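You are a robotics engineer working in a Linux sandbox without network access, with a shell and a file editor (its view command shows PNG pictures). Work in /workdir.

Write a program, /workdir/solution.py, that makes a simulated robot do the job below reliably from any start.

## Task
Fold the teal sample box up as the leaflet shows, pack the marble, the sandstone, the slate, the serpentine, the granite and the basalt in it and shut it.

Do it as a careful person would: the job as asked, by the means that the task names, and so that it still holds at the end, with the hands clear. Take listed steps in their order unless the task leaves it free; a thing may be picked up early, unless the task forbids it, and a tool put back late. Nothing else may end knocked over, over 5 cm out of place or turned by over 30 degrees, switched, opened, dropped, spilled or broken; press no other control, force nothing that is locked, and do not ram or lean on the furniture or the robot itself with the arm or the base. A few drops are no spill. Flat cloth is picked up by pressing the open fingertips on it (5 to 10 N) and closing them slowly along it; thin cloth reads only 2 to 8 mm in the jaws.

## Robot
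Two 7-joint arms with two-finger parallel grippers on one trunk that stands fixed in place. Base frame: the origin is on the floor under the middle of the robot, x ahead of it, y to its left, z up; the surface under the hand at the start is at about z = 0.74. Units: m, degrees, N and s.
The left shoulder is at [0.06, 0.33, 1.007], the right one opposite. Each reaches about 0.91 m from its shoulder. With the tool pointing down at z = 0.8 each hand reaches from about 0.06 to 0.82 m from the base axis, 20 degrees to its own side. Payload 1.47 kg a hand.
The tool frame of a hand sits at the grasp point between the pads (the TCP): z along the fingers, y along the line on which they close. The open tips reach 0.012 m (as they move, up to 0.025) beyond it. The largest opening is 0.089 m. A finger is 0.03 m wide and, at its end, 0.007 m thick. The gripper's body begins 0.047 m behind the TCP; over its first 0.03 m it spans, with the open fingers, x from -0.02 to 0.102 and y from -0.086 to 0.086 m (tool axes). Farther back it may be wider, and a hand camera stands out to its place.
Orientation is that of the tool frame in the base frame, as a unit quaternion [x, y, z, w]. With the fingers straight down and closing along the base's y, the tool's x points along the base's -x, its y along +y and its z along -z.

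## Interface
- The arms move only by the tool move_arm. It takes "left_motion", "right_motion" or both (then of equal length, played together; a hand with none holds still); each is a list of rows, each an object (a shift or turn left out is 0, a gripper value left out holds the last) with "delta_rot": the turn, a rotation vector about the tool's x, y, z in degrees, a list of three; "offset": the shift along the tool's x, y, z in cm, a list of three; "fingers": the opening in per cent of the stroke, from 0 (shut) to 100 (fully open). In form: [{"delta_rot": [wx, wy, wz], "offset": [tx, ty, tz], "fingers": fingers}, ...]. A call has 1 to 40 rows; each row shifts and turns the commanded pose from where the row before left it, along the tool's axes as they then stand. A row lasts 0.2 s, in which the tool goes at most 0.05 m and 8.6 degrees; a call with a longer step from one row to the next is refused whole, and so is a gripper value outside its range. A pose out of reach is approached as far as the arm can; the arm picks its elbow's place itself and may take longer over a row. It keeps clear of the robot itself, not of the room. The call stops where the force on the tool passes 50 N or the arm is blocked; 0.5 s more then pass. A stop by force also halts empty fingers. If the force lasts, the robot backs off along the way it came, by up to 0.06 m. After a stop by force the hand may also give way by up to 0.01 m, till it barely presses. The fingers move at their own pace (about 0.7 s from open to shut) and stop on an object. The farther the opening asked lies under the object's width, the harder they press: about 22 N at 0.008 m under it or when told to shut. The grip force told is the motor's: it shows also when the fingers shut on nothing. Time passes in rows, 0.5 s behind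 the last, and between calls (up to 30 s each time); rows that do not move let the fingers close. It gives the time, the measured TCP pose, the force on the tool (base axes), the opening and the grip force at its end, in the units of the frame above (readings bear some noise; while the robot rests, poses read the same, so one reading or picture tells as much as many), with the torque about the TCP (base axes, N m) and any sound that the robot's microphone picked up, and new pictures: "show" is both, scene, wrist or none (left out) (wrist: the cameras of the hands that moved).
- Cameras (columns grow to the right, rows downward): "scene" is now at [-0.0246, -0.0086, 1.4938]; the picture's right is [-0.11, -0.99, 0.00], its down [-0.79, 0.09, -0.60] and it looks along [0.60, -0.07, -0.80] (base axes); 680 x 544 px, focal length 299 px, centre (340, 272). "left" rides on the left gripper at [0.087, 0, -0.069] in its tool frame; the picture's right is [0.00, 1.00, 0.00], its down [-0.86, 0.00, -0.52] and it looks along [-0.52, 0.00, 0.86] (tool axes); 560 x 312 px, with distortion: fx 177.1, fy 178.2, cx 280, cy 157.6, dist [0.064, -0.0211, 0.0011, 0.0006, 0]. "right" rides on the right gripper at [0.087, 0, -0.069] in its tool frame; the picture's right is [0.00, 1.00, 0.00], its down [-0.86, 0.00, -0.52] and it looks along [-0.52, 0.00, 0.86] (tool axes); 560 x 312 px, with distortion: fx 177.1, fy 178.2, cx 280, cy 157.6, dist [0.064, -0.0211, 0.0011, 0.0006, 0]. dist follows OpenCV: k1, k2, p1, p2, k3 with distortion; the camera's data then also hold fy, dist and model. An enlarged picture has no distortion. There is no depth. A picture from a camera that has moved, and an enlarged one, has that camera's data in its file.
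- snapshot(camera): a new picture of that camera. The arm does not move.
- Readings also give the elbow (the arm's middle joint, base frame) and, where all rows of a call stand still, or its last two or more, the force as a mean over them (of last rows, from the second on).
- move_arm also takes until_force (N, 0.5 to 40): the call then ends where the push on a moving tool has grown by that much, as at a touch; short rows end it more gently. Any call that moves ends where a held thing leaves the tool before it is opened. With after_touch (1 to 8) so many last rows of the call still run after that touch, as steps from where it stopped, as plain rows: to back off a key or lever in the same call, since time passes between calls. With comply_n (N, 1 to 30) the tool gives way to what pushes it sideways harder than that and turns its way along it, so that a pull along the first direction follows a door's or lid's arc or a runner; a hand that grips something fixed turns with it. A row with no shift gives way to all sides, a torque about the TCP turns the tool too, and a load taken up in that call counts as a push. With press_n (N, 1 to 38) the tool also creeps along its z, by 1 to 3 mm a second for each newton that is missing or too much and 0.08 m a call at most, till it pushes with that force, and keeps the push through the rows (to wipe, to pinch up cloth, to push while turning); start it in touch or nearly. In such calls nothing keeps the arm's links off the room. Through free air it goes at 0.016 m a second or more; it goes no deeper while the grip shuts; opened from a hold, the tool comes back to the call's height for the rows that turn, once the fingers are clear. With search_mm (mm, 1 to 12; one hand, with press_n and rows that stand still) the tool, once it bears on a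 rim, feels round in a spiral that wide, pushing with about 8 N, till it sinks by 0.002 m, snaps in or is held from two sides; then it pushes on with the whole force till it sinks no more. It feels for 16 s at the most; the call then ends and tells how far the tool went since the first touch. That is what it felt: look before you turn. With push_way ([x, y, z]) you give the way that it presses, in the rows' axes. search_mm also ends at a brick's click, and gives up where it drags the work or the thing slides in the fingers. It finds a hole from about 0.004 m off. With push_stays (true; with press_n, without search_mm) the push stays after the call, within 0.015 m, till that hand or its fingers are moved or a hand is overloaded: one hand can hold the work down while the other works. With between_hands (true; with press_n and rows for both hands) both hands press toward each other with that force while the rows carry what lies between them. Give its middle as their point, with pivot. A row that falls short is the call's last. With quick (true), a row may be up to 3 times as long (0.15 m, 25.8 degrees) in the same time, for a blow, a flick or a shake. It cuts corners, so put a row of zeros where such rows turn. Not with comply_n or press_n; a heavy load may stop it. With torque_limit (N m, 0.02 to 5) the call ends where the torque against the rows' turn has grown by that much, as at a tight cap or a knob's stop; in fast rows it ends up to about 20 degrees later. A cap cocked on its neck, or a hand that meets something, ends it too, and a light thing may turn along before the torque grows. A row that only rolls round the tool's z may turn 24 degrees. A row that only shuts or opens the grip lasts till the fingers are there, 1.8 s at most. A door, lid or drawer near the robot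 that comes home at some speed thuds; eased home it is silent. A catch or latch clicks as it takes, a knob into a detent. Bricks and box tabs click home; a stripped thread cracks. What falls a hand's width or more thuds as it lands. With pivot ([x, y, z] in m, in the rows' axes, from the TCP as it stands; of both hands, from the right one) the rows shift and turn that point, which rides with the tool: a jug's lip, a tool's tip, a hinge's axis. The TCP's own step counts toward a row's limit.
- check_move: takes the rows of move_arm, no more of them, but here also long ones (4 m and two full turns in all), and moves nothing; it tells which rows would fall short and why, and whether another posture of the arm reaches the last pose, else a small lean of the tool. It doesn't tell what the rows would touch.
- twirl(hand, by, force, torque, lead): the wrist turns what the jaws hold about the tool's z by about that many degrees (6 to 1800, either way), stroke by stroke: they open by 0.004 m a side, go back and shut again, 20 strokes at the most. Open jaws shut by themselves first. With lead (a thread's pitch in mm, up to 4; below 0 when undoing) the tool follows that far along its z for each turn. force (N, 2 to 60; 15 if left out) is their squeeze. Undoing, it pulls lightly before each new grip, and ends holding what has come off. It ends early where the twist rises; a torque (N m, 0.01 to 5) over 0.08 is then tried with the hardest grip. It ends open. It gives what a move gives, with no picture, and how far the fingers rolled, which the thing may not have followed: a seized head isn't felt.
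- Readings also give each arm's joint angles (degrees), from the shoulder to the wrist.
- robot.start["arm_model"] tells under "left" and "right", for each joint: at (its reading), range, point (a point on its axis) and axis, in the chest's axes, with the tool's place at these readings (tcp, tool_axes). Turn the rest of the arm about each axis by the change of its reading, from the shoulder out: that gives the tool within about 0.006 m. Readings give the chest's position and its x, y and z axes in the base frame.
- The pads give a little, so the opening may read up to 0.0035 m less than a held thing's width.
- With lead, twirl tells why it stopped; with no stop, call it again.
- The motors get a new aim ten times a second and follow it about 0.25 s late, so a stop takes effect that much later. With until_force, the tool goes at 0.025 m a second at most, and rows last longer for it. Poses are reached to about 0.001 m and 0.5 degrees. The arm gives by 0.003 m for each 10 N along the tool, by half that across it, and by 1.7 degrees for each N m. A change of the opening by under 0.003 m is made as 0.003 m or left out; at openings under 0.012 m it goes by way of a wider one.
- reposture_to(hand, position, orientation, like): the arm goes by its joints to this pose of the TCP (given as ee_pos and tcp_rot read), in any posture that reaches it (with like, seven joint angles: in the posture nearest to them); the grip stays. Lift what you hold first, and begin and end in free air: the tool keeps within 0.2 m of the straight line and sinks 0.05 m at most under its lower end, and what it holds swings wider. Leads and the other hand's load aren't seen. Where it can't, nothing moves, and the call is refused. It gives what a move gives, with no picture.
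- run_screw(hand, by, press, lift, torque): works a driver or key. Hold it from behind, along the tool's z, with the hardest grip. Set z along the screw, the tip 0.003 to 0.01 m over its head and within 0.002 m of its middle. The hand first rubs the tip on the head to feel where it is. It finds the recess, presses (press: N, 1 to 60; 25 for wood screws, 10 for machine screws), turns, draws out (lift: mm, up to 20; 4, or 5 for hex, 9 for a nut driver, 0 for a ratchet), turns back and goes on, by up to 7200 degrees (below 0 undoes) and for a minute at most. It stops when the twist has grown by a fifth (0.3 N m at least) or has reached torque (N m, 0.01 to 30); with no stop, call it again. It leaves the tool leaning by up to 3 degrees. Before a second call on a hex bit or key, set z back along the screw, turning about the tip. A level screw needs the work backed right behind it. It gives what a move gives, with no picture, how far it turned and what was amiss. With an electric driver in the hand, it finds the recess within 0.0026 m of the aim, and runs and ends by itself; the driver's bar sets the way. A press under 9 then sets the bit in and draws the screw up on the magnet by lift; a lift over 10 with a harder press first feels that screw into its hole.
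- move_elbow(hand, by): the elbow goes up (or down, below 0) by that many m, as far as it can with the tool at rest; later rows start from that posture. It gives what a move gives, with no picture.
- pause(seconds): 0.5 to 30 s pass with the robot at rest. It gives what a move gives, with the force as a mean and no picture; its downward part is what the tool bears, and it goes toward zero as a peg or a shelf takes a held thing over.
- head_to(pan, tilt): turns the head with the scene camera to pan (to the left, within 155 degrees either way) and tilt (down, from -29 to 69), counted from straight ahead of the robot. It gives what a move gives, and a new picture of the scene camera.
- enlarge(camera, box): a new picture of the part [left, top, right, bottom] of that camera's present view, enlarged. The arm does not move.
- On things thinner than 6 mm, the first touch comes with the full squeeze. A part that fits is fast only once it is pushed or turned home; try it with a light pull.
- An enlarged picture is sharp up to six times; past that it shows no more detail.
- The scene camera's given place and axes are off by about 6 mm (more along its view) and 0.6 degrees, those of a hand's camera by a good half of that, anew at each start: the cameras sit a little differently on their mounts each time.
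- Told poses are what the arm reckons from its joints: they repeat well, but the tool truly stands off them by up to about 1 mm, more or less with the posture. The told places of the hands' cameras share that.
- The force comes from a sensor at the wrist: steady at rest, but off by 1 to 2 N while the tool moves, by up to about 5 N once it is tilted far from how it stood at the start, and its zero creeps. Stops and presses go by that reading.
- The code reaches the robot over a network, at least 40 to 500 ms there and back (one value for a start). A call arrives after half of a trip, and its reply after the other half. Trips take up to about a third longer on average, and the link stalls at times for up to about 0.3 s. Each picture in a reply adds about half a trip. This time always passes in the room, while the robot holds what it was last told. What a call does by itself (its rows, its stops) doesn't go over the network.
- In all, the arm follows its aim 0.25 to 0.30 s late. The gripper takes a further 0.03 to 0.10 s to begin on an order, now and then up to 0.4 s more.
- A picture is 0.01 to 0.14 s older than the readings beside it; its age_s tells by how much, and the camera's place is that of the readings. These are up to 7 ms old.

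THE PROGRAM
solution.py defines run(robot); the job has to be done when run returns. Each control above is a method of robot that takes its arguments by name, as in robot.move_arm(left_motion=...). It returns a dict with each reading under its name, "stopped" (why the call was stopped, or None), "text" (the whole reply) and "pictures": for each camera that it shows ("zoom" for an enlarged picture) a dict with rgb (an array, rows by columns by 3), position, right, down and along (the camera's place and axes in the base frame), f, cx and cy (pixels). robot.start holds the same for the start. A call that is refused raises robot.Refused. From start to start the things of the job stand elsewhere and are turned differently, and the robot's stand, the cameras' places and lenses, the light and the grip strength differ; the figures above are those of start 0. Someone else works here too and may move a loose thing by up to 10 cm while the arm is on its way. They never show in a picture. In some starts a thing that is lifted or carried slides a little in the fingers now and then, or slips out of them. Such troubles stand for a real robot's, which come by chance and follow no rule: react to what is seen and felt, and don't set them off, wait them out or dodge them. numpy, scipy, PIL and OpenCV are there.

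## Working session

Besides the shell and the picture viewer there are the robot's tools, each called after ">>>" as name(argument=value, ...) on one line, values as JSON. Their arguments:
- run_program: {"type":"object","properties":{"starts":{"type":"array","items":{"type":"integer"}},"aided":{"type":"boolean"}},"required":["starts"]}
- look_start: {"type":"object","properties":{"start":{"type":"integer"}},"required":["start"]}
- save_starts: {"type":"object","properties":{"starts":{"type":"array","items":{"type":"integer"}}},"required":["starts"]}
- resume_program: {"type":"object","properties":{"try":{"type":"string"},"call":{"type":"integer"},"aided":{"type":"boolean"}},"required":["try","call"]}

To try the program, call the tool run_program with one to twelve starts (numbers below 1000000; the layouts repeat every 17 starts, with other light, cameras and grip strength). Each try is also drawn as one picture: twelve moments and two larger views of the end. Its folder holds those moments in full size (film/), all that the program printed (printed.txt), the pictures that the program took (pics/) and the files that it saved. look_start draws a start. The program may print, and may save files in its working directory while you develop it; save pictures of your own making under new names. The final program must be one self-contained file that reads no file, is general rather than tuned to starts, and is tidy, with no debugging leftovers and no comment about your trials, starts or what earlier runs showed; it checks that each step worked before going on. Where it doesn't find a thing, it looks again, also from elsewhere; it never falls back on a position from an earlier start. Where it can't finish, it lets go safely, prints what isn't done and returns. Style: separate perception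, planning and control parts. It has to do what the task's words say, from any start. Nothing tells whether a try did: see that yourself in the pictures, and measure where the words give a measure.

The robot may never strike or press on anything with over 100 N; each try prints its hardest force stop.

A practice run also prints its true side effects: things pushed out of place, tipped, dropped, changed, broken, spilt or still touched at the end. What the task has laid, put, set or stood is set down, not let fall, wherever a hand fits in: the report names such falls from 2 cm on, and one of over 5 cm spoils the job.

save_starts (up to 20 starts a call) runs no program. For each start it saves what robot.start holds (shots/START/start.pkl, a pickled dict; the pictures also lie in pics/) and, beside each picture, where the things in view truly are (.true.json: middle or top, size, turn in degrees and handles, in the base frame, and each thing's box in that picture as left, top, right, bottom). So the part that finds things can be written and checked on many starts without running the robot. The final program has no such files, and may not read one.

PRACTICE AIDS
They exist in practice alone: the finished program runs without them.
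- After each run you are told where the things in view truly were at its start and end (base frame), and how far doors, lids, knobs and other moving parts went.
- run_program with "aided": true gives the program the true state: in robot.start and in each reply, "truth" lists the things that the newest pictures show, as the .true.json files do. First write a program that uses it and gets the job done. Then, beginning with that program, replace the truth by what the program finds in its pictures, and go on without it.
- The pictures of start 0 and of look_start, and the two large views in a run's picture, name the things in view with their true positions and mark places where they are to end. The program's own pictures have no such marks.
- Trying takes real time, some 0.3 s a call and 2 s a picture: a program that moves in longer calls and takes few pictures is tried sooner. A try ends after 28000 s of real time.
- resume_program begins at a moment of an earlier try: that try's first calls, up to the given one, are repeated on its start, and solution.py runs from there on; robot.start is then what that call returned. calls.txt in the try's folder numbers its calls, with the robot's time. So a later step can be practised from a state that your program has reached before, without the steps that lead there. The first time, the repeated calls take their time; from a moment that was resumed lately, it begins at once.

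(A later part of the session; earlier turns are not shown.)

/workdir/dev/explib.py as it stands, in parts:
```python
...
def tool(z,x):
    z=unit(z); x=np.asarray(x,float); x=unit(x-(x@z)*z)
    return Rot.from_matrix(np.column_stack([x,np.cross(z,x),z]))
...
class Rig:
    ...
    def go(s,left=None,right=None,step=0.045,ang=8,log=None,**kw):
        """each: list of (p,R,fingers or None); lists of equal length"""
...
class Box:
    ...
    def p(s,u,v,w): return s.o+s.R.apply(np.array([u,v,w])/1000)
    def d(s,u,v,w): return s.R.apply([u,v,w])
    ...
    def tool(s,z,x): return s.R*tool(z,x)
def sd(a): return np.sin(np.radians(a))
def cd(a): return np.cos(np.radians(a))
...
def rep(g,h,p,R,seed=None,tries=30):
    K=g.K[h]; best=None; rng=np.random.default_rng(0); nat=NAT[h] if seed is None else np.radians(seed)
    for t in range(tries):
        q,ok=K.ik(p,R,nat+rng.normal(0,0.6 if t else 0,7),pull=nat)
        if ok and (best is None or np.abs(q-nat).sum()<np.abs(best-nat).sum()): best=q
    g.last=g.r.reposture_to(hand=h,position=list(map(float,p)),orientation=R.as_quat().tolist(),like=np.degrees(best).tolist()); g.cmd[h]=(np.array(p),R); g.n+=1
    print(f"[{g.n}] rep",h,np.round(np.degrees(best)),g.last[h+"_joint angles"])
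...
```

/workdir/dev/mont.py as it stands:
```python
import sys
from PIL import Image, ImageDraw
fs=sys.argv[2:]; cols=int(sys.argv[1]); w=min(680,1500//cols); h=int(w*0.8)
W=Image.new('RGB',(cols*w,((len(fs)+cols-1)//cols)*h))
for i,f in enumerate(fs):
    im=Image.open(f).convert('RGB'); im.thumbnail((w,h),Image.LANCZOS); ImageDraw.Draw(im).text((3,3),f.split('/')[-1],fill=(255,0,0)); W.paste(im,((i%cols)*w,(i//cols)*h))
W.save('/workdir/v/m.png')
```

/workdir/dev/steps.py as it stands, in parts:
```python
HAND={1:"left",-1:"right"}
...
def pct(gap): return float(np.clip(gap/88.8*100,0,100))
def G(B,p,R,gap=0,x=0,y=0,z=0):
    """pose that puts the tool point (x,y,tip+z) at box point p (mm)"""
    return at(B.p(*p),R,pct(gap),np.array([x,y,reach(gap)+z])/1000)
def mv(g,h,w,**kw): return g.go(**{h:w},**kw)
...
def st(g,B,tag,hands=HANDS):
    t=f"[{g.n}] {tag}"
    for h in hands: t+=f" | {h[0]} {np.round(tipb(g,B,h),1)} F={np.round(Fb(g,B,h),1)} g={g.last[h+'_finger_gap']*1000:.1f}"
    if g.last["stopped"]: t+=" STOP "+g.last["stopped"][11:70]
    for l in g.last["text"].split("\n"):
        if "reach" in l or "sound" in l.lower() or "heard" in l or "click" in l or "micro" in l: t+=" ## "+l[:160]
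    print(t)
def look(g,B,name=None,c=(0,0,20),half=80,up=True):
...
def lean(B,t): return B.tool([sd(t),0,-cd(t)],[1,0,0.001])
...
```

>>> resume_program(try="036_start0", call=134, aided=true)

```text
start 0: the program ran to its end; ended at 342 s after 29 calls; force stops 0; side effects: none; picture: runs/037_start0/film.png
truly, at the start (base frame, m): teal sample box middle [0.529, -0.088, 0.741], turned -84.0 degrees; marble middle [0.521, 0.16, 0.75], turned -40.0 degrees; teal sample box inside top [0.531, -0.088, 0.743], turned -84.0 degrees; sandstone middle [0.584, -0.371, 0.75], turned -15.0 degrees; slate middle [0.697, -0.277, 0.75], turned 101.0 degrees; serpentine middle [0.545, 0.295, 0.75], turned 49.0 degrees; granite middle [0.441, 0.14, 0.75], turned 69.0 degrees; basalt middle [0.435, -0.288, 0.75], turned -105.0 degrees; teal sample box left front ear middle [0.422, 0.038, 0.741], turned to -0.0 degrees (shut 90.0, open 0.0); teal sample box left side middle [0.514, 0.048, 0.741], turned to 0.0 degrees (shut 90.0, open 0.0); teal sample box right side middle [0.545, -0.224, 0.741], turned to 0.0 degrees (shut 90.0, open 0.0); teal sample box right back ear middle [0.636, -0.214, 0.741], turned to 0.0 degrees (shut 90.0, open 0.0); teal sample box right front ear middle [0.453, -0.234, 0.741], turned to -0.0 degrees (shut 90.0, open 0.0); teal sample box left back ear middle [0.605, 0.059, 0.741], turned to 0.0 degrees (shut 90.0, open 0.0); teal sample box front wall middle [0.438, -0.098, 0.741], turned to -0.0 degrees (shut 90.0, open 0.0); teal sample box wall top middle [0.409, -0.102, 0.741], turned to -0.0 degrees (shut 90.0, open 0.0)
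truly, at the end (base frame, m): teal sample box middle [0.45, -0.07, 0.741], turned -90.0 degrees; marble middle [0.521, 0.16, 0.75], turned -40.0 degrees; teal sample box inside top [0.452, -0.07, 0.743], turned -90.0 degrees; sandstone middle [0.584, -0.371, 0.75], turned -15.0 degrees; slate middle [0.697, -0.277, 0.75], turned 101.0 degrees; granite middle [0.441, 0.14, 0.75], turned 69.0 degrees; basalt middle [0.435, -0.288, 0.75], turned -105.0 degrees; teal sample box left side middle [0.45, 0.042, 0.767], turned to 89.7 degrees (shut 90.0, open 0.0); teal sample box left back ear middle [0.512, 0.013, 0.767], turned to 93.0 degrees (shut 90.0, open 0.0); teal sample box wall top middle [0.387, -0.07, 0.793], turned to 85.6 degrees (shut 90.0, open 0.0); teal sample box left lid wing middle [0.607, 0.056, 0.813], turned to 0.7 degrees (shut 90.0, open 0.0); teal sample box inner wall middle [0.391, -0.07, 0.768], turned to 93.6 degrees (shut 90.0, open 0.0); teal sample box front wall middle [0.383, -0.07, 0.767], turned to 89.5 degrees (shut 90.0, open 0.0); teal sample box back wall middle [0.537, -0.07, 0.757], turned to 38.5 degrees (shut 90.0, open 0.0); teal sample box right lid wing middle [0.608, -0.196, 0.813], turned to 0.2 degrees (shut 90.0, open 0.0); teal sample box lid middle [0.605, -0.07, 0.811], turned to -0.2 degrees (shut 90.0, open 0.0)
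truly, parts that move: teal sample box left front ear turns from 90 (shut) to 0 (open) degrees: -0 at the start, -0 to -0 on the way, -0 at the end; teal sample box left side turns from 90 (shut) to 0 (open) degrees: 0 at the start, 0 to 90.1 on the way, 89.7 at the end; teal sample box right side turns from 90 (shut) to 0 (open) degrees: 0 at the start, 0 to 89.3 on the way, 89.3 at the end; teal sample box right back ear turns from 90 (shut) to 0 (open) degrees: 0 at the start, -12.3 to 161.6 on the way, 93.6 at the end; teal sample box right front ear turns from 90 (shut) to 0 (open) degrees: -0 at the start, -0 to 89.6 on the way, 89.6 at the end; teal sample box left back ear turns from 90 (shut) to 0 (open) degrees: 0 at the start, -12.4 to 162.5 on the way, 93 at the end; teal sample box front wall turns from 90 (shut) to 0 (open) degrees: -0 at the start, -0 to 89.5 on the way, 89.5 at the end; teal sample box wall top turns from 90 (shut) to 0 (open) degrees: -0 at the start, -0 to 85.6 on the way, 85.6 at the end
[4] grip | l [ 29.7 112.   36. ] F=[-1.9  2.4  0.3] g=3.2
[11] ear90 | r [  80.5 -100.5    7.3] F=[ 1.  -0.3 -0.3] g=54.0
[12] ear135 | r [ 41.6 -99.4   6.6] F=[ 0.6 -0.4  0. ] g=31.9
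[13] pinch | r [  33.9 -105.7    8. ] F=[ 2.3 -2.9 -0.2] g=17.3
   T: Lside=90.1 Lbear=94.5 Rbear=93.7 Rside=89.3 inner=93.6 top=85.6 fwall=89.5 bwall=-0.0 box=[0.539, -0.093, 0.742] -83.0 tilt 0
[18] moved | l [ 29.  112.6  36.1] F=[0.2 1.2 1.8] g=2.9
   T: Lside=90.0 Lbear=94.5 inner=93.6 top=85.6 fwall=89.5 bwall=-0.0 Lwing=0.4 Rbear=93.6 box=[0.45, -0.103, 0.742] -83.0 tilt 0
[20] pitched | l [102.  112.1  39.4] F=[-0.7  1.   2.1] g=2.9
   T: Lside=90.1 Lbear=93.2 Lwing=0.7 bwall=90.6 top=85.6 inner=93.6 fwall=89.5 lid=3.1 box=[0.517, -0.095, 0.812] -84.0 tilt 94
[22] back | l [ 27.9 112.   38. ] F=[0.6 0.2 3. ] g=2.9
   T: Lside=89.7 Lbear=93.0 top=85.6 inner=93.6 fwall=89.5 bwall=38.5 Lwing=0.7 Rwing=0.2 box=[0.451, -0.103, 0.742] -83.0 tilt 0
   T: Lside=89.7 Lbear=93.0 top=85.6 inner=93.6 fwall=89.5 bwall=38.5 Lwing=0.7 lid=-0.1 box=[0.45, -0.07, 0.742] -90.0 tilt 0
   T: Lside=89.7 Lbear=93.0 top=85.6 Lwing=0.7 inner=93.6 fwall=89.5 bwall=38.5 Rwing=0.2 box=[0.45, -0.07, 0.741] -90.0 tilt 0
```

```bash
cd /workdir && cat >> dev/steps.py <<'E'
SH={"left":np.array([.06,.33,1.007]),"right":np.array([.06,-.33,1.007])}
def down_tool(h,p,ydir):
    x=np.cross(ydir,[0,0,-1.]); 
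    if x@(p-SH[h])<0: x=-x
    return tool([0,0,-1],x)
def pack(g,B,h,pos,yaw,slot,width,slide=0):
    a=np.radians(yaw+(0 if width==55 else 90)); S=Box(pos,0); R=down_tool(h,S.o,[np.cos(a),np.sin(a),0])
    mv(g,h,[G(S,(0,0,120),R,width+16),G(S,(0,0,35),R,width+16)]); mv(g,h,[G(S,(0,0,6),R,width)[:2]+(None,)],step=0.015)
    mv(g,h,[(None,None,pct(width-12))]*3); gap=g.last[h+"_finger_gap"]*1000
    R2=down_tool(h,B.p(*slot,0),B.d(0,1,0) if width==55 else B.d(1,0,0))
    def P(w,du=0): return G(B,(slot[0]+du,slot[1],w),R2,width)[:2]+(None,)
    mv(g,h,[G(S,(0,0,85),R,width)[:2]+(None,),P(85,slide)]); mv(g,h,[P(14,slide)],step=0.02)
    if slide: mv(g,h,[P(11,slide),P(11)],step=0.003)
    mv(g,h,[P(6)],until_force=2.5,step=0.002); st(g,B,f"set {gap:.1f}",[h])
    mv(g,h,[(None,None,pct(width+3.5))]*3+[P(30)],step=0.015); mv(g,h,[P(100),G(B,(0,(1 if h=="left" else -1)*220,130),R2,width)[:2]+(None,)])
E
cat > dev/e10.py <<'E'
def main(g):
    B=Box([0.45,-0.07],0); g.verbose=False
    mv(g,"left",[G(B,(0,200,150),lean(B,0),44)])
    pack(g,B,"left",[0.521,0.16],-40,(26,63),55)
    pack(g,B,"right",[0.584,-0.371],-15,(26,-63),55)
    pack(g,B,"right",[0.697,-0.277],101,(-23,-63),55)
    pack(g,B,"left",[0.545,0.295],49,(-23,63),55)
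    pack(g,B,"left",[0.441,0.14],69,(-19,0),40)
    pack(g,B,"right",[0.435,-0.288],-105,(29,0),40,9)
    look(g,B,"p",half=110)
E
cat dev/explib.py dev/kin.py dev/steps.py dev/e10.py > solution.py; tail -1 runs/037_start0/calls.txt
```

```text
163 342.1 s enlarge
```

>>> resume_program(try="037_start0", call=163, aided=true)

```text
start 0: the program ran to its end; ended at 448 s after 52 calls; force stops 0; side effects: samplebox on the floor; fs sandstone on the floor; picture: runs/038_start0/film.png
truly, at the start (base frame, m): teal sample box middle [0.529, -0.088, 0.741], turned -84.0 degrees; marble middle [0.521, 0.16, 0.75], turned -40.0 degrees; teal sample box inside top [0.531, -0.088, 0.743], turned -84.0 degrees; sandstone middle [0.584, -0.371, 0.75], turned -15.0 degrees; slate middle [0.697, -0.277, 0.75], turned 101.0 degrees; serpentine middle [0.545, 0.295, 0.75], turned 49.0 degrees; granite middle [0.441, 0.14, 0.75], turned 69.0 degrees; basalt middle [0.435, -0.288, 0.75], turned -105.0 degrees; teal sample box left front ear middle [0.422, 0.038, 0.741], turned to -0.0 degrees (shut 90.0, open 0.0); teal sample box left side middle [0.514, 0.048, 0.741], turned to 0.0 degrees (shut 90.0, open 0.0); teal sample box right side middle [0.545, -0.224, 0.741], turned to 0.0 degrees (shut 90.0, open 0.0); teal sample box right back ear middle [0.636, -0.214, 0.741], turned to 0.0 degrees (shut 90.0, open 0.0); teal sample box right front ear middle [0.453, -0.234, 0.741], turned to -0.0 degrees (shut 90.0, open 0.0); teal sample box left back ear middle [0.605, 0.059, 0.741], turned to 0.0 degrees (shut 90.0, open 0.0); teal sample box front wall middle [0.438, -0.098, 0.741], turned to -0.0 degrees (shut 90.0, open 0.0); teal sample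 box wall top middle [0.409, -0.102, 0.741], turned to -0.0 degrees (shut 90.0, open 0.0)
truly, at the end (base frame, m): teal sample box middle [0.392, 0.245, 0.036], turned -8.0 degrees; marble middle [0.154, 0.095, 0.056], turned -89.0 degrees; teal sample box inside top [0.392, 0.246, 0.039], turned -8.0 degrees; sandstone middle [0.241, 0.235, 0.01], turned -95.0 degrees; slate middle [0.429, -0.134, 0.75], turned 90.0 degrees; serpentine middle [0.425, -0.008, 0.75], turned 90.0 degrees; granite middle [0.437, 0.198, 0.75], turned 60.0 degrees; basalt middle [0.478, -0.069, 0.75], turned -90.0 degrees
truly, parts that move: teal sample box left front ear turns from 90 (shut) to 0 (open) degrees: -0 at the start, -0 to 89.6 on the way, 89.6 at the end; teal sample box left side turns from 90 (shut) to 0 (open) degrees: 0 at the start, 0 to 90.1 on the way, 89.8 at the end; teal sample box right side turns from 90 (shut) to 0 (open) degrees: 0 at the start, 0 to 89.3 on the way, 89.2 at the end; teal sample box right back ear turns from 90 (shut) to 0 (open) degrees: 0 at the start, -12.3 to 161.6 on the way, 92.1 at the end; teal sample box right front ear turns from 90 (shut) to 0 (open) degrees: -0 at the start, -0 to 89.6 on the way, 89.6 at the end; teal sample box left back ear turns from 90 (shut) to 0 (open) degrees: 0 at the start, 0 to 94.5 on the way, 93 at the end; teal sample box front wall turns from 90 (shut) to 0 (open) degrees: -0 at the start, -0 to 89.5 on the way, 89.4 at the end; teal sample box wall top turns from 90 (shut) to 0 (open) degrees: -0 at the start, -0 to 85.6 on the way, 85.6 at the end
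[7] set 54.8 | l [26.2 63.2  9.6] F=[-0.3  0.2  0.5] g=54.8 STOP row 4 (left hand): the force on the tool changed by as much
[15] set 54.8 | r [ 26.3 -63.5  15.2] F=[ 0.  -1.   0.9] g=54.8 STOP row 3 (right hand): the force on the tool changed by as muc
[23] set 54.8 | r [-21.9 -63.    6.9] F=[ 1.5 -1.3 -0.1] g=54.8
[31] set 55.2 | l [-23.2  62.7   5.7] F=[-0.4  0.5 -0.5] g=55.2
[39] set 28.3 | l [-18.5  -0.1   4.9] F=[-0.6  0.3  0.7] g=28.3
[48] set 40.0 | r [28.5  0.2  6.4] F=[ 0.1 -0.8 -0.8] g=40.0
```

View /workdir/runs/038_start0/film.png

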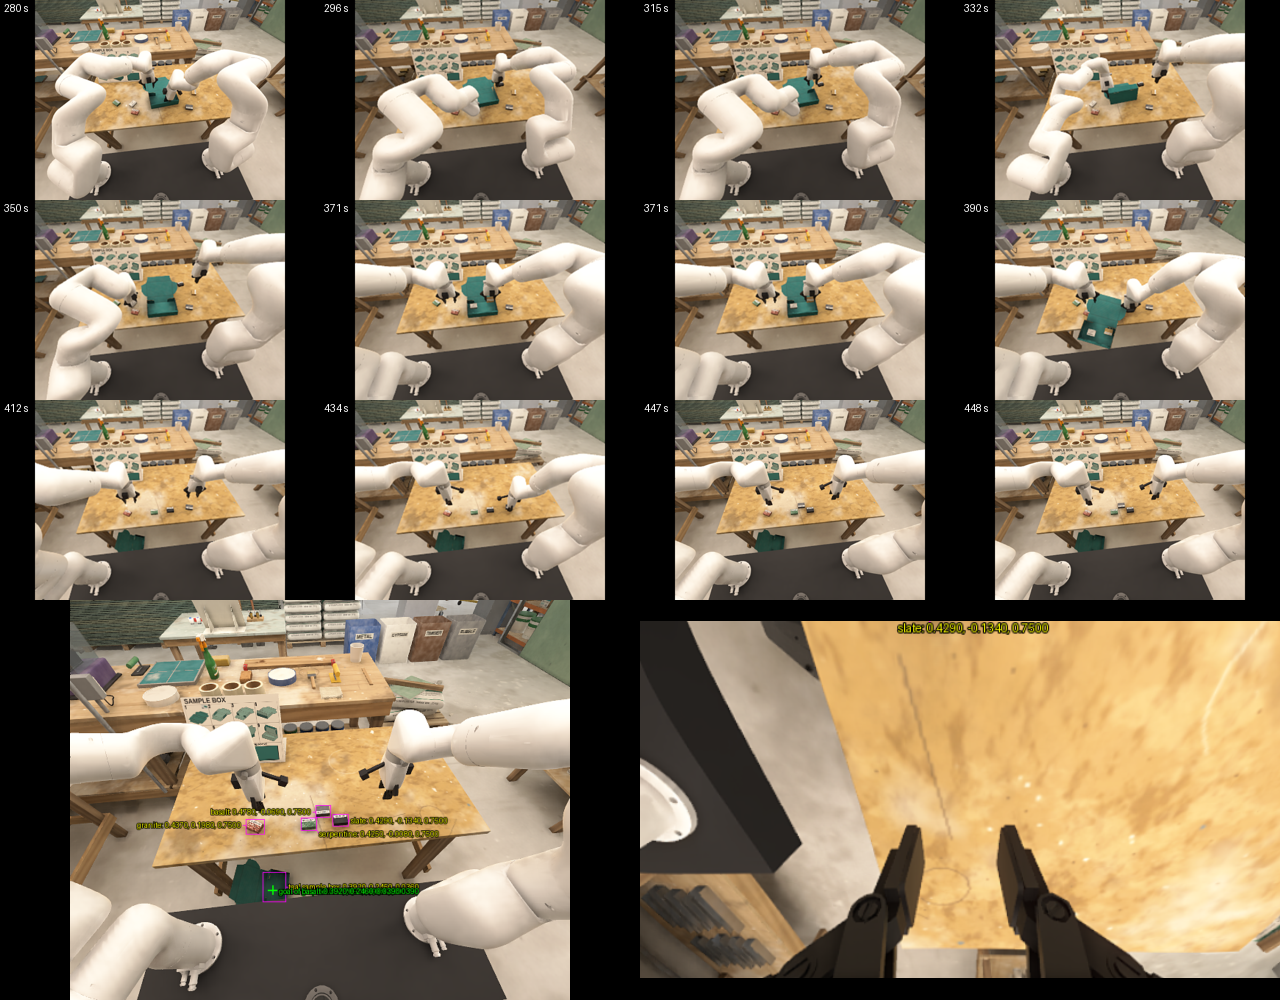

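```bash
cd /workdir && python3 - <<'E'
s=open('dev/steps.py').read()
s=s.replace("mv(g,h,[G(S,(0,0,120),R,width+16),G(S,(0,0,35),R,width+16)])","mv(g,h,[G(S,(0,0,170),R,width+16),G(S,(0,0,35),R,width+16)])")
s=s.replace("mv(g,h,[G(S,(0,0,85),R,width)[:2]+(None,),P(85,slide)]); mv(g,h,[P(14,slide)],step=0.02)","mv(g,h,[G(S,(0,0,170),R,width)[:2]+(None,),P(170,slide),P(70,slide)]); mv(g,h,[P(14,slide)],step=0.02); st(g,B,'low',[h])")
s=s.replace("until_force=2.5,step=0.002); st(g,B,f\"set","until_force=4,step=0.002); st(g,B,f\"set")
s=s.replace("mv(g,h,[P(100),G(B,(0,(1 if h==\"left\" else -1)*220,130),R2,width)[:2]+(None,)])","mv(g,h,[P(170),G(B,(0,(1 if h==\"left\" else -1)*260,170),R2,width)[:2]+(None,)])")
open('dev/steps.py','w').write(s)
E
cat dev/explib.py dev/kin.py dev/steps.py dev/e10.py > solution.py
```

```text
(no output)
```

>>> resume_program(try="037_start0", call=163, aided=true)

```text
start 0: the program ran to its end; ended at 462 s after 52 calls; force stops 0; side effects: none; picture: runs/039_start0/film.png
truly, at the start (base frame, m): teal sample box middle [0.529, -0.088, 0.741], turned -84.0 degrees; marble middle [0.521, 0.16, 0.75], turned -40.0 degrees; teal sample box inside top [0.531, -0.088, 0.743], turned -84.0 degrees; sandstone middle [0.584, -0.371, 0.75], turned -15.0 degrees; slate middle [0.697, -0.277, 0.75], turned 101.0 degrees; serpentine middle [0.545, 0.295, 0.75], turned 49.0 degrees; granite middle [0.441, 0.14, 0.75], turned 69.0 degrees; basalt middle [0.435, -0.288, 0.75], turned -105.0 degrees; teal sample box left front ear middle [0.422, 0.038, 0.741], turned to -0.0 degrees (shut 90.0, open 0.0); teal sample box left side middle [0.514, 0.048, 0.741], turned to 0.0 degrees (shut 90.0, open 0.0); teal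 sample box right side middle [0.545, -0.224, 0.741], turned to 0.0 degrees (shut 90.0, open 0.0); teal sample box right back ear middle [0.636, -0.214, 0.741], turned to 0.0 degrees (shut 90.0, open 0.0); teal sample box right front ear middle [0.453, -0.234, 0.741], turned to -0.0 degrees (shut 90.0, open 0.0); teal sample box left back ear middle [0.605, 0.059, 0.741], turned to 0.0 degrees (shut 90.0, open 0.0); teal sample box front wall middle [0.438, -0.098, 0.741], turned to -0.0 degrees (shut 90.0, open 0.0); teal sample box wall top middle [0.409, -0.102, 0.741], turned to -0.0 degrees (shut 90.0, open 0.0)
truly, at the end (base frame, m): teal sample box middle [0.45, -0.07, 0.741], turned -90.0 degrees; marble middle [0.477, -0.008, 0.753], turned -90.0 degrees; teal sample box inside top [0.452, -0.07, 0.743], turned -90.0 degrees; sandstone middle [0.476, -0.133, 0.753], turned -90.0 degrees; slate middle [0.428, -0.133, 0.753], turned 90.0 degrees; serpentine middle [0.426, -0.008, 0.753], turned 90.0 degrees; granite middle [0.421, -0.07, 0.753], turned 89.0 degrees; basalt middle [0.479, -0.069, 0.753], turned -90.0 degrees; teal sample box right side middle [0.451, -0.182, 0.767], turned to 89.2 degrees (shut 90.0, open 0.0); teal sample box left side middle [0.45, 0.041, 0.767], turned to 89.8 degrees (shut 90.0, open 0.0); teal sample box left lid wing middle [0.607, 0.056, 0.814], turned to 0.7 degrees (shut 90.0, open 0.0); teal sample box right lid wing middle [0.608, -0.196, 0.813], turned to 0.2 degrees (shut 90.0, open 0.0); teal sample box left back ear middle [0.511, 0.013, 0.767], turned to 93.0 degrees (shut 90.0, open 0.0); teal sample box right back ear middle [0.513, -0.153, 0.767], turned to 92.2 degrees (shut 90.0, open 0.0); teal sample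 box wall top middle [0.387, -0.071, 0.793], turned to 85.6 degrees (shut 90.0, open 0.0); teal sample box inner wall middle [0.39, -0.071, 0.768], turned to 93.6 degrees (shut 90.0, open 0.0)
truly, parts that move: teal sample box left front ear turns from 90 (shut) to 0 (open) degrees: -0 at the start, -0 to -0 on the way, -0 at the end; teal sample box left side turns from 90 (shut) to 0 (open) degrees: 0 at the start, 0 to 89.8 on the way, 89.8 at the end; teal sample box right side turns from 90 (shut) to 0 (open) degrees: 0 at the start, 0 to 89.2 on the way, 89.2 at the end; teal sample box right back ear turns from 90 (shut) to 0 (open) degrees: 0 at the start, 0 to 92.2 on the way, 92.2 at the end; teal sample box right front ear turns from 90 (shut) to 0 (open) degrees: -0 at the start, -0 to -0 on the way, -0 at the end; teal sample box left back ear turns from 90 (shut) to 0 (open) degrees: 0 at the start, 0 to 93 on the way, 93 at the end; teal sample box front wall turns from 90 (shut) to 0 (open) degrees: -0 at the start, -0 to 89.5 on the way, 89.4 at the end; teal sample box wall top turns from 90 (shut) to 0 (open) degrees: -0 at the start, -0 to 85.6 on the way, 85.6 at the end
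[6] low | l [25.9 63.3 13.9] F=[-0.5  0.3 -0.8] g=55.2
[7] set 55.2 | l [25.8 62.9  9.7] F=[-0.6  0.4  0.4] g=55.2 STOP row 4 (left hand): the force on the tool changed by as much
[14] low | r [ 25.6 -62.8  13.7] F=[-0.1 -1.   0.2] g=54.8
[15] set 54.8 | r [ 25.9 -62.9  13.7] F=[-0.3 -1.   0.4] g=54.8 STOP row 3 (right hand): the force on the tool changed by as muc
[22] low | r [-22.6 -63.   14.1] F=[-0.1 -0.8 -1. ] g=54.8
[23] set 54.8 | r [-22.4 -62.8  13.6] F=[ 0.1 -0.7  0.1] g=54.8 STOP row 2 (right hand): the force on the tool changed by as muc
[30] low | l [-23.6  62.6  13.7] F=[-0.6  0.2 -0.5] g=54.8
[31] set 54.8 | l [-23.   62.5   9.8] F=[-0.6  0.7  0.9] g=54.8 STOP row 4 (left hand): the force on the tool changed by as much
[38] low | l [-19.    0.7  13.4] F=[ 0.1  0.6 -0.3] g=40.0
[39] set 40.0 | l [-19.1   0.3   9.4] F=[-0.2  0.5  0.9] g=40.0 STOP row 4 (left hand): the force on the tool changed by as much
[46] low | r [38.5 -1.2 13.3] F=[ 0.4 -0.6 -1.1] g=40.0
[48] set 40.0 | r [30.6 -0.3 12.8] F=[ 1.2 -1.1  0.8] g=40.0 STOP row 3 (right hand): the force on the tool changed by as muc
```

```bash
cd /workdir
cat >> dev/steps.py <<'E'
def lidp(beta,eps,x,t=0):
    return np.array([66.5+51*cd(beta)+x*cd(eps)-t*sd(eps),1.5+51*sd(beta)+x*sd(eps)+t*cd(eps)])
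def both(g,f,**kw): return g.go(left=f(1),right=f(-1),**kw)
def wings(g,B,b0=38.5,top=108,wait=3):
    def R0(s): return tool([0,-s*sd(20),-cd(20)],[0,-s,0])
    def A(s,b,gap,back=0,up=0):
        e=lidp(b,b,107); return G(B,(e[0]+1.5+back-gap/2,s*137,e[1]-np.interp(b,[40,88],[20,27])+up),B.R*R0(s),gap)
    both(g,lambda s:[A(s,b0,64,14,70),A(s,b0,64,14)])
    both(g,lambda s:[A(s,b,np.interp(b,[40,88],[64,24])) for b in np.linspace(b0,88,10)],step=0.015); st(g,B,"up"); look(g,B,"w0",(60,0,100),110,up=False)
    H=lidp(88,90,80)
    def W(s,a,gap=3,f=0,up=0):
        Q=Rot.from_euler("z",s*a,degrees=True); p=np.array([H[0],s*107,H[1]+up])+Q.apply([0,s*30,0])
        return G(B,p,B.R*Q*R0(s),gap)[:2]+(pct(f),)
    both(g,lambda s:[W(s,0,10,10),W(s,0),W(s,0),W(s,0)],step=0.005); st(g,B,"grip")
    both(g,lambda s:[W(s,a) for a in np.linspace(0,top,16)]); st(g,B,"rolled"); g.r.pause(seconds=wait); look(g,B,"w1",(60,0,100),110,up=False)
    both(g,lambda s:[W(s,a) for a in np.linspace(top,62,7)]+[W(s,62,3,22)]*3+[W(s,62,22,22,85)]); look(g,B,"w2",(60,0,100),110,up=False)
def tuck(g,B,s=-1,b0=45,fold=118,wait=3,v=0):
    h=HAND[s]
    def R(l): return B.tool([sd(l),0,-cd(l)],[0,-s,0])
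    def A(b,gap,back=0,up=0):
        e=lidp(b,b,164); return G(B,(e[0]+1.5+back-gap/2,s*v,e[1]-20+up),R(0),gap)
    mv(g,h,[A(b0,70,20,60),A(b0,70,20)]); mv(g,h,[A(b,np.interp(b,[45,65],[70,30])) for b in np.linspace(b0,65,5)],step=0.012); st(g,B,"up",[h])
    def T(b,l,gap=3,f=0,r=16):
        H=lidp(b,b,121); return G(B,(H[0]-r*sd(l),s*v,H[1]+r*cd(l)),R(l),gap)[:2]+(pct(f),)
    mv(g,h,[T(65,0,16,16,20),T(65,0,6,6),T(65,0),T(65,0),T(65,0)],step=0.005); st(g,B,"grip",[h]); look(g,B,"t0",(60,0,100),110,up=False)
    L=fold-40
    mv(g,h,[T(65-15*k,L*k) for k in np.linspace(0,1,14)]); st(g,B,"rolled",[h]); g.r.pause(seconds=wait); look(g,B,"t1",(60,0,100),110,up=False)
    mv(g,h,[T(50,l) for l in np.linspace(L,28,7)]+[T(50,28,3,26)]*3+[T(50,28,26,26,100)]); look(g,B,"t2",(60,0,100),110,up=False)
E
cat > dev/e10.py <<'E'
def main(g):
    B=Box([0.45,-0.07],0); g.watch=("tuck flap","lid")
    g.r.pause(seconds=.5)
    for s in (1,-1): rep(g,HAND[s],*G(B,(100,s*220,200),tool([0,-s*sd(20),-cd(20)],[0,-s,0]))[:2])
    wings(g,B)
    mv(g,"left",[G(B,(60,260,220),tool([0,-sd(20),-cd(20)],[0,-1,0]),30)])
    tuck(g,B)
E
cat dev/explib.py dev/kin.py dev/steps.py dev/e10.py > solution.py; tail -1 runs/039_start0/calls.txt
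```

```text
215 462.0 s enlarge
```

>>> resume_program(try="039_start0", call=215, aided=true)

```text
start 0: the program ran to its end; ended at 522 s after 23 calls; force stops 0; side effects: none; picture: runs/040_start0/film.png
truly, at the start (base frame, m): teal sample box middle [0.529, -0.088, 0.741], turned -84.0 degrees; marble middle [0.521, 0.16, 0.75], turned -40.0 degrees; teal sample box inside top [0.531, -0.088, 0.743], turned -84.0 degrees; sandstone middle [0.584, -0.371, 0.75], turned -15.0 degrees; slate middle [0.697, -0.277, 0.75], turned 101.0 degrees; serpentine middle [0.545, 0.295, 0.75], turned 49.0 degrees; granite middle [0.441, 0.14, 0.75], turned 69.0 degrees; basalt middle [0.435, -0.288, 0.75], turned -105.0 degrees; teal sample box left front ear middle [0.422, 0.038, 0.741], turned to -0.0 degrees (shut 90.0, open 0.0); teal sample box left side middle [0.514, 0.048, 0.741], turned to 0.0 degrees (shut 90.0, open 0.0); teal sample box right side middle [0.545, -0.224, 0.741], turned to 0.0 degrees (shut 90.0, open 0.0); teal sample box right back ear middle [0.636, -0.214, 0.741], turned to 0.0 degrees (shut 90.0, open 0.0); teal sample box right front ear middle [0.453, -0.234, 0.741], turned to -0.0 degrees (shut 90.0, open 0.0); teal sample box left back ear middle [0.605, 0.059, 0.741], turned to 0.0 degrees (shut 90.0, open 0.0); teal sample box front wall middle [0.438, -0.098, 0.741], turned to -0.0 degrees (shut 90.0, open 0.0); teal sample box wall top middle [0.409, -0.102, 0.741], turned to -0.0 degrees (shut 90.0, open 0.0)
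truly, at the end (base frame, m): teal sample box middle [0.447, -0.07, 0.741], turned -91.0 degrees; marble middle [0.476, -0.008, 0.753], turned -91.0 degrees; teal sample box inside top [0.449, -0.07, 0.743], turned -91.0 degrees; sandstone middle [0.473, -0.134, 0.753], turned -91.0 degrees; slate middle [0.424, -0.133, 0.753], turned 89.0 degrees; serpentine middle [0.425, -0.005, 0.753], turned 89.0 degrees; granite middle [0.419, -0.069, 0.753], turned 89.0 degrees; basalt middle [0.476, -0.069, 0.753], turned -91.0 degrees; teal sample box lid flap middle [0.63, -0.073, 0.884], turned to 65.0 degrees (shut 90.0, open 0.0); teal sample box lid middle [0.594, -0.072, 0.821], turned to 0.8 degrees (shut 90.0, open 0.0); teal sample box left lid wing middle [0.586, 0.044, 0.835], turned to 61.6 degrees (shut 90.0, open 0.0); teal sample box right lid wing middle [0.583, -0.188, 0.835], turned to 61.0 degrees (shut 90.0, open 0.0); teal sample box back wall middle [0.532, -0.071, 0.759], turned to 44.3 degrees (shut 90.0, open 0.0); teal sample box left back ear middle [0.51, 0.012, 0.767], turned to 93.0 degrees (shut 90.0, open 0.0); teal sample box right back ear middle [0.508, -0.154, 0.767], turned to 92.2 degrees (shut 90.0, open 0.0); teal sample box wall top middle [0.384, -0.069, 0.793], turned to 85.6 degrees (shut 90.0, open 0.0)
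truly, parts that move: teal sample box left front ear turns from 90 (shut) to 0 (open) degrees: -0 at the start, -0 to -0 on the way, -0 at the end; teal sample box left side turns from 90 (shut) to 0 (open) degrees: 0 at the start, 0 to 89.8 on the way, 89.7 at the end; teal sample box right side turns from 90 (shut) to 0 (open) degrees: 0 at the start, 0 to 89.2 on the way, 89 at the end; teal sample box right back ear turns from 90 (shut) to 0 (open) degrees: 0 at the start, 0 to 92.2 on the way, 92.2 at the end; teal sample box right front ear turns from 90 (shut) to 0 (open) degrees: -0 at the start, -0 to -0 on the way, -0 at the end; teal sample box left back ear turns from 90 (shut) to 0 (open) degrees: 0 at the start, 0 to 93 on the way, 93 at the end; teal sample box front wall turns from 90 (shut) to 0 (open) degrees: -0 at the start, -0 to 89.5 on the way, 89.4 at the end; teal sample box wall top turns from 90 (shut) to 0 (open) degrees: -0 at the start, -0 to 85.6 on the way, 85.6 at the end
[1] rep left [ 12.   7.  -0. 112.  23.  59. -90.] [12.9, 6.4, -1.1, 112.2, 23.0, 59.3, -89.5]
[2] rep right [   4.    5.   -9.  113.   23.   66. -105.] [7.6, 5.5, -12.9, 112.4, 23.2, 66.1, -105.5]
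[4] up | l [ 61.  136.6 132.8] F=[-0.2  0.4  0.7] g=23.6 | r [  62.6 -136.6  132.6] F=[ 1.2 -0.3  0.5] g=24.0
   T: Rwing=0.6 Lwing=0.7 Rbear=92.2 Lbear=93.0 Rside=89.0 Lside=89.8 lid flap=-0.0 lid=4.7 box=[0.449, -0.071, 0.741] -90.0 tilt 0
       lid [ 72.  -1. 114.] pivot [71. -1. 52.]
[7] grip | l [ 68.6 137.2 133.5] F=[0.3 0.1 0.5] g=2.9 | r [  69.3 -136.8  133. ] F=[ 0.7 -0.6  0.3] g=2.9
[8] rolled | l [ 40.5  97.7 133.3] F=[-0.8 -1.5  2.1] g=3.2 | r [ 41.6 -98.4 133.2] F=[ 0.3 -2.   0.5] g=3.2
   T: Rwing=107.1 Lwing=108.2 lid flap=-0.0 lid=6.4 Rbear=92.2 Lbear=93.0 Rside=89.0 Lside=89.8 box=[0.447, -0.069, 0.741] -91.0 tilt 0
       lid [ 69.   0. 114.] pivot [69.  0. 52.]
   T: Rwing=61.1 Lwing=61.7 Rside=89.0 Lside=89.8 Rbear=92.2 Lbear=93.0 lid=0.0 lid flap=-0.0 box=[0.446, -0.069, 0.741] -91.0 tilt 0
       lid [149.  -1.  75.] pivot [102.  -1.  35.]
[14] up | r [144.6  -0.7 176.4] F=[ 0.6 -1.7  0.2] g=30.4
[15] grip | r [141.4  -0.1 176.9] F=[ 1.4 -1.7  4.9] g=6.0
   T: lid flap=16.2 lid=6.0 Lwing=61.6 Rwing=61.0 bwall=58.7 Rbear=92.2 Lbear=93.0 Lside=89.7 box=[0.44, -0.07, 0.741] -91.0 tilt 0
       lid [110.  -1. 101.] pivot [83.  0. 45.]
[17] rolled | r [161.9  -0.7 136.7] F=[-2.6 -4.4  0.7] g=5.3
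   T: lid flap=112.8 lid=3.2 Lwing=61.6 Rwing=61.0 bwall=44.3 Lbear=93.0 Rbear=92.2 Lside=89.7 box=[0.445, -0.07, 0.741] -91.0 tilt 0
       lid [139.  -3.  83.] pivot [98. -2. 37.]
   T: lid flap=65.0 lid=0.8 Lwing=61.6 Rwing=61.0 bwall=44.3 Lbear=93.0 Rbear=92.2 top=85.6 box=[0.447, -0.07, 0.741] -91.0 tilt 0
       lid [144.  -2.  81.] pivot [101.  -2.  37.]
```

```bash
cd /workdir && cat >> dev/steps.py <<'E'
def corner(B,s,beta,eps,alpha,x=80,a=28,back=0,lean_eps=None,tilt=10,H=None):
    """open fingers astride the lid's side edge"""
    le=eps if lean_eps is None else lean_eps
    Q=Rot.from_euler("y",-(le-90),degrees=True)      # lid upright: l=+w, n=-u
    A=np.array([107-a,-1.5-back]); Bc=np.array([107+a*cd(alpha)+1.5*sd(alpha),a*sd(alpha)-1.5*cd(alpha)])
    c=Bc-A; gap=np.hypot(*c); c/=gap; o=np.array([c[1],-c[0]]); m=(A+Bc)/2+15.5*o
    def vec(vt): return Q.apply([-vt[1],s*vt[0],0])
    H=lidp(beta,eps,x) if H is None else H
    R=tool(Q.apply([0,0,-1]),vec(o))
    return G(B,np.array([H[0],0,H[1]])+vec(m),B.R*R,gap)
def guide(g,B,b0=45,to=140):
    def A(s,b,back=0,up=0):
        e=lidp(b,b,123); return corner(B,s,b,b,25,back=back,lean_eps=90,H=e+[0,up-np.interp(b,[45,90],[18,40])],a=32)
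    both(g,lambda s:[A(s,b0,18,80),A(s,b0,18)])
    both(g,lambda s:[A(s,b) for b in np.linspace(b0,90,10)],step=0.015); st(g,B,"up"); look(g,B,"c0",(60,0,100),110,up=False)
    both(g,lambda s:[corner(B,s,90,90,a) for a in (40,55,70,85,96)]+[corner(B,s,90,e,96) for e in (95,100,105,110,115)],step=0.008); st(g,B,"115"); look(g,B,"c1",(30,0,80),110,up=False)
    both(g,lambda s:[corner(B,s,90,e,96) for e in range(118,to+1,3)],step=0.008); st(g,B,"in"); look(g,B,"c2",(30,0,80),110,up=False)
E
cat > dev/e10.py <<'E'
def main(g):
    B=Box([0.447,-0.07],-0.7); g.watch=()
    g.r.pause(seconds=.5)
    for s in (-1,1): rep(g,HAND[s],*corner(B,s,45,45,25,lean_eps=90,H=np.array([190,220]))[:2])
    guide(g,B)
E
cat dev/explib.py dev/kin.py dev/steps.py dev/e10.py > solution.py; tail -1 runs/040_start0/calls.txt
```

```text
238 521.6 s enlarge
```

>>> resume_program(try="040_start0", call=238, aided=true)

```text
start 0: the program ran to its end; ended at 546 s after 11 calls; force stops 0; side effects: samplebox lid is still touched; samplebox right dust is still touched; samplebox left dust is still touched; picture: runs/041_start0/film.png
truly, at the start (base frame, m): teal sample box middle [0.529, -0.088, 0.741], turned -84.0 degrees; marble middle [0.521, 0.16, 0.75], turned -40.0 degrees; teal sample box inside top [0.531, -0.088, 0.743], turned -84.0 degrees; sandstone middle [0.584, -0.371, 0.75], turned -15.0 degrees; slate middle [0.697, -0.277, 0.75], turned 101.0 degrees; serpentine middle [0.545, 0.295, 0.75], turned 49.0 degrees; granite middle [0.441, 0.14, 0.75], turned 69.0 degrees; basalt middle [0.435, -0.288, 0.75], turned -105.0 degrees; teal sample box left front ear middle [0.422, 0.038, 0.741], turned to -0.0 degrees (shut 90.0, open 0.0);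 teal sample box left side middle [0.514, 0.048, 0.741], turned to 0.0 degrees (shut 90.0, open 0.0); teal sample box right side middle [0.545, -0.224, 0.741], turned to 0.0 degrees (shut 90.0, open 0.0); teal sample box right back ear middle [0.636, -0.214, 0.741], turned to 0.0 degrees (shut 90.0, open 0.0); teal sample box right front ear middle [0.453, -0.234, 0.741], turned to -0.0 degrees (shut 90.0, open 0.0); teal sample box left back ear middle [0.605, 0.059, 0.741], turned to 0.0 degrees (shut 90.0, open 0.0); teal sample box front wall middle [0.438, -0.098, 0.741], turned to -0.0 degrees (shut 90.0, open 0.0); teal sample box wall top middle [0.409, -0.102, 0.741], turned to -0.0 degrees (shut 90.0, open 0.0)
truly, at the end (base frame, m): teal sample box middle [0.445, -0.07, 0.741], turned -91.0 degrees; marble middle [0.474, -0.008, 0.753], turned -91.0 degrees; teal sample box inside top [0.447, -0.07, 0.743], turned -91.0 degrees; slate middle [0.423, -0.133, 0.753], turned 89.0 degrees; serpentine middle [0.423, -0.006, 0.753], turned 89.0 degrees; granite middle [0.417, -0.069, 0.753], turned 89.0 degrees; teal sample box right lid wing middle [0.45, -0.177, 0.822], turned to 91.7 degrees (shut 90.0, open 0.0); teal sample box left lid wing middle [0.452, 0.035, 0.822], turned to 94.8 degrees (shut 90.0, open 0.0); teal sample box right side middle [0.444, -0.182, 0.767], turned to 89.0 degrees (shut 90.0, open 0.0); teal sample box left side middle [0.447, 0.041, 0.767], turned to 89.7 degrees (shut 90.0, open 0.0); teal sample box lid flap middle [0.4, -0.07, 0.866], turned to 64.7 degrees (shut 90.0, open 0.0); teal sample box lid middle [0.466, -0.07, 0.834], turned to 47.6 degrees (shut 90.0, open 0.0); teal sample box right back ear middle [0.506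, -0.154, 0.767], turned to 92.5 degrees (shut 90.0, open 0.0); teal sample box left back ear middle [0.508, 0.012, 0.767], turned to 93.0 degrees (shut 90.0, open 0.0); teal sample box wall top middle [0.382, -0.069, 0.793], turned to 85.6 degrees (shut 90.0, open 0.0); teal sample box inner wall middle [0.386, -0.069, 0.768], turned to 93.6 degrees (shut 90.0, open 0.0)
truly, parts that move: teal sample box left front ear turns from 90 (shut) to 0 (open) degrees: -0 at the start, -0 to -0 on the way, -0 at the end; teal sample box left side turns from 90 (shut) to 0 (open) degrees: 0 at the start, 0 to 89.8 on the way, 89.7 at the end; teal sample box right side turns from 90 (shut) to 0 (open) degrees: 0 at the start, 0 to 89 on the way, 89 at the end; teal sample box right back ear turns from 90 (shut) to 0 (open) degrees: 0 at the start, 0 to 92.5 on the way, 92.5 at the end; teal sample box right front ear turns from 90 (shut) to 0 (open) degrees: -0 at the start, -0 to -0 on the way, -0 at the end; teal sample box left back ear turns from 90 (shut) to 0 (open) degrees: 0 at the start, 0 to 93 on the way, 93 at the end; teal sample box front wall turns from 90 (shut) to 0 (open) degrees: -0 at the start, -0 to -0 on the way, -0 at the end; teal sample box wall top turns from 90 (shut) to 0 (open) degrees: -0 at the start, -0 to 85.6 on the way, 85.6 at the end
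[1] rep right [16. 27. -3. 79.  1. 75. 27.] [14.6, 26.8, -0.6, 78.6, 0.3, 74.8, 27.2]
[2] rep left [28. 41. -2. 56.  1. 83. 38.] [28.2, 41.2, -3.3, 55.6, 2.3, 83.3, 37.4]
[4] up | l [ 76.4 109.  135.5] F=[-0.4  0.4  0.8] g=62.8 | r [  76.7 -108.7  135.9] F=[ 0.7 -1.6  0.8] g=62.8
   T: Rwing=60.9 Lwing=61.6 lid flap=64.8 lid=5.2 Rbear=92.2 Lbear=93.0 Rside=89.0 Lside=89.7 box=[0.447, -0.07, 0.741] -91.0 tilt 0
[7] 115 | l [ 30.2 104.1 124. ] F=[1.4 2.8 0.9] g=39.6 | r [  30.4 -103.8  124.5] F=[ 0.9 -4.5  0.1] g=40.4
   T: Rwing=94.0 Lwing=94.6 lid flap=64.7 lid=23.6 Rside=89.0 Lside=89.7 Rbear=92.2 Lbear=93.0 box=[0.446, -0.07, 0.741] -91.0 tilt 0
[9] in | l [  3.5 104.3 102.7] F=[-1.4  3.1  2.8] g=39.6 | r [   3.6 -104.4  103.1] F=[-0.3 -5.1  1. ] g=40.8
   T: Rwing=91.7 Lwing=94.8 Rside=89.0 Lside=89.7 lid flap=64.7 lid=47.6 Rbear=92.5 Lbear=93.0 box=[0.445, -0.07, 0.741] -91.0 tilt 0
```

```bash
cd /workdir && python3 dev/mont.py 2 runs/040_start0/w1.png runs/040_start0/t2.png runs/041_start0/c0.png runs/041_start0/c2.png; tail -1 runs/041_start0/calls.txt
```

```text
249 545.5 s enlarge
```

View /workdir/v/m.png

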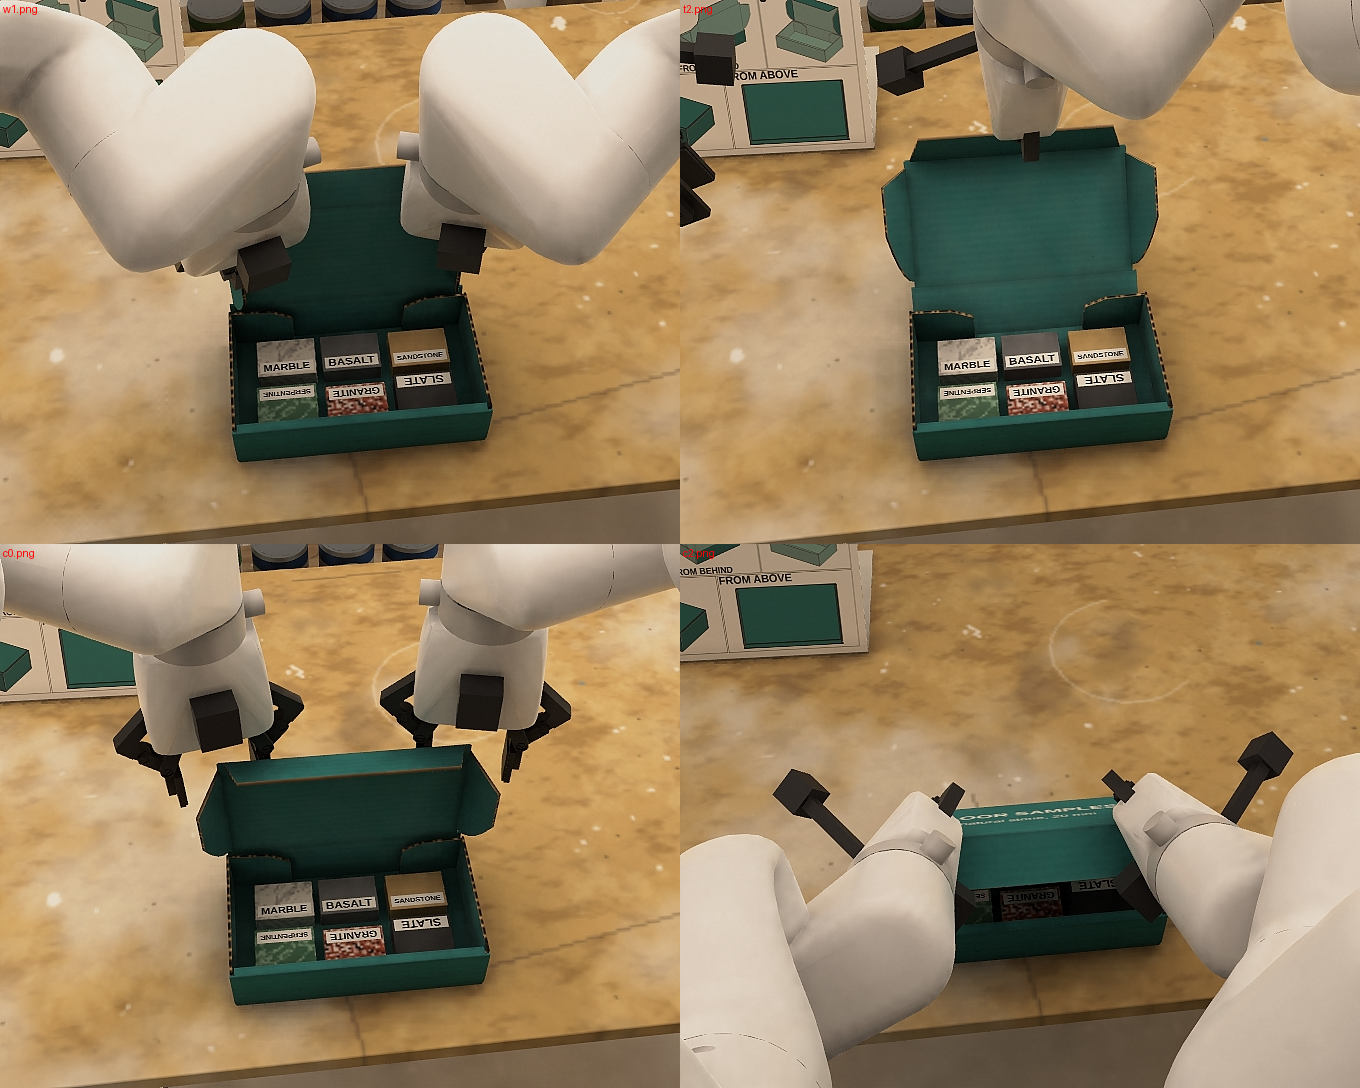

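```bash
cd /workdir && cat > dev/e10.py <<'E'
def main(g):
    B=Box([0.445,-0.07],-0.7); g.watch=("lid flap",)
    both(g,lambda s:[corner(B,s,90,e,94) for e in range(141,157,3)],step=0.008); st(g,B,"in"); g.r.pause(seconds=3); look(g,B,"c2",(30,0,80),110,up=False)
    both(g,lambda s:[corner(B,s,90,156,60,back=2),corner(B,s,90,146,60,back=2),corner(B,s,90,136,60,back=6),corner(B,s,90,126,60,back=30)],step=0.008); st(g,B,"out"); look(g,B,"c3",(30,0,80),110,up=False)
    g.r.pause(seconds=10); look(g,B,up=False)
E
cat dev/explib.py dev/kin.py dev/steps.py dev/e10.py > solution.py
```

```text
(no output)
```

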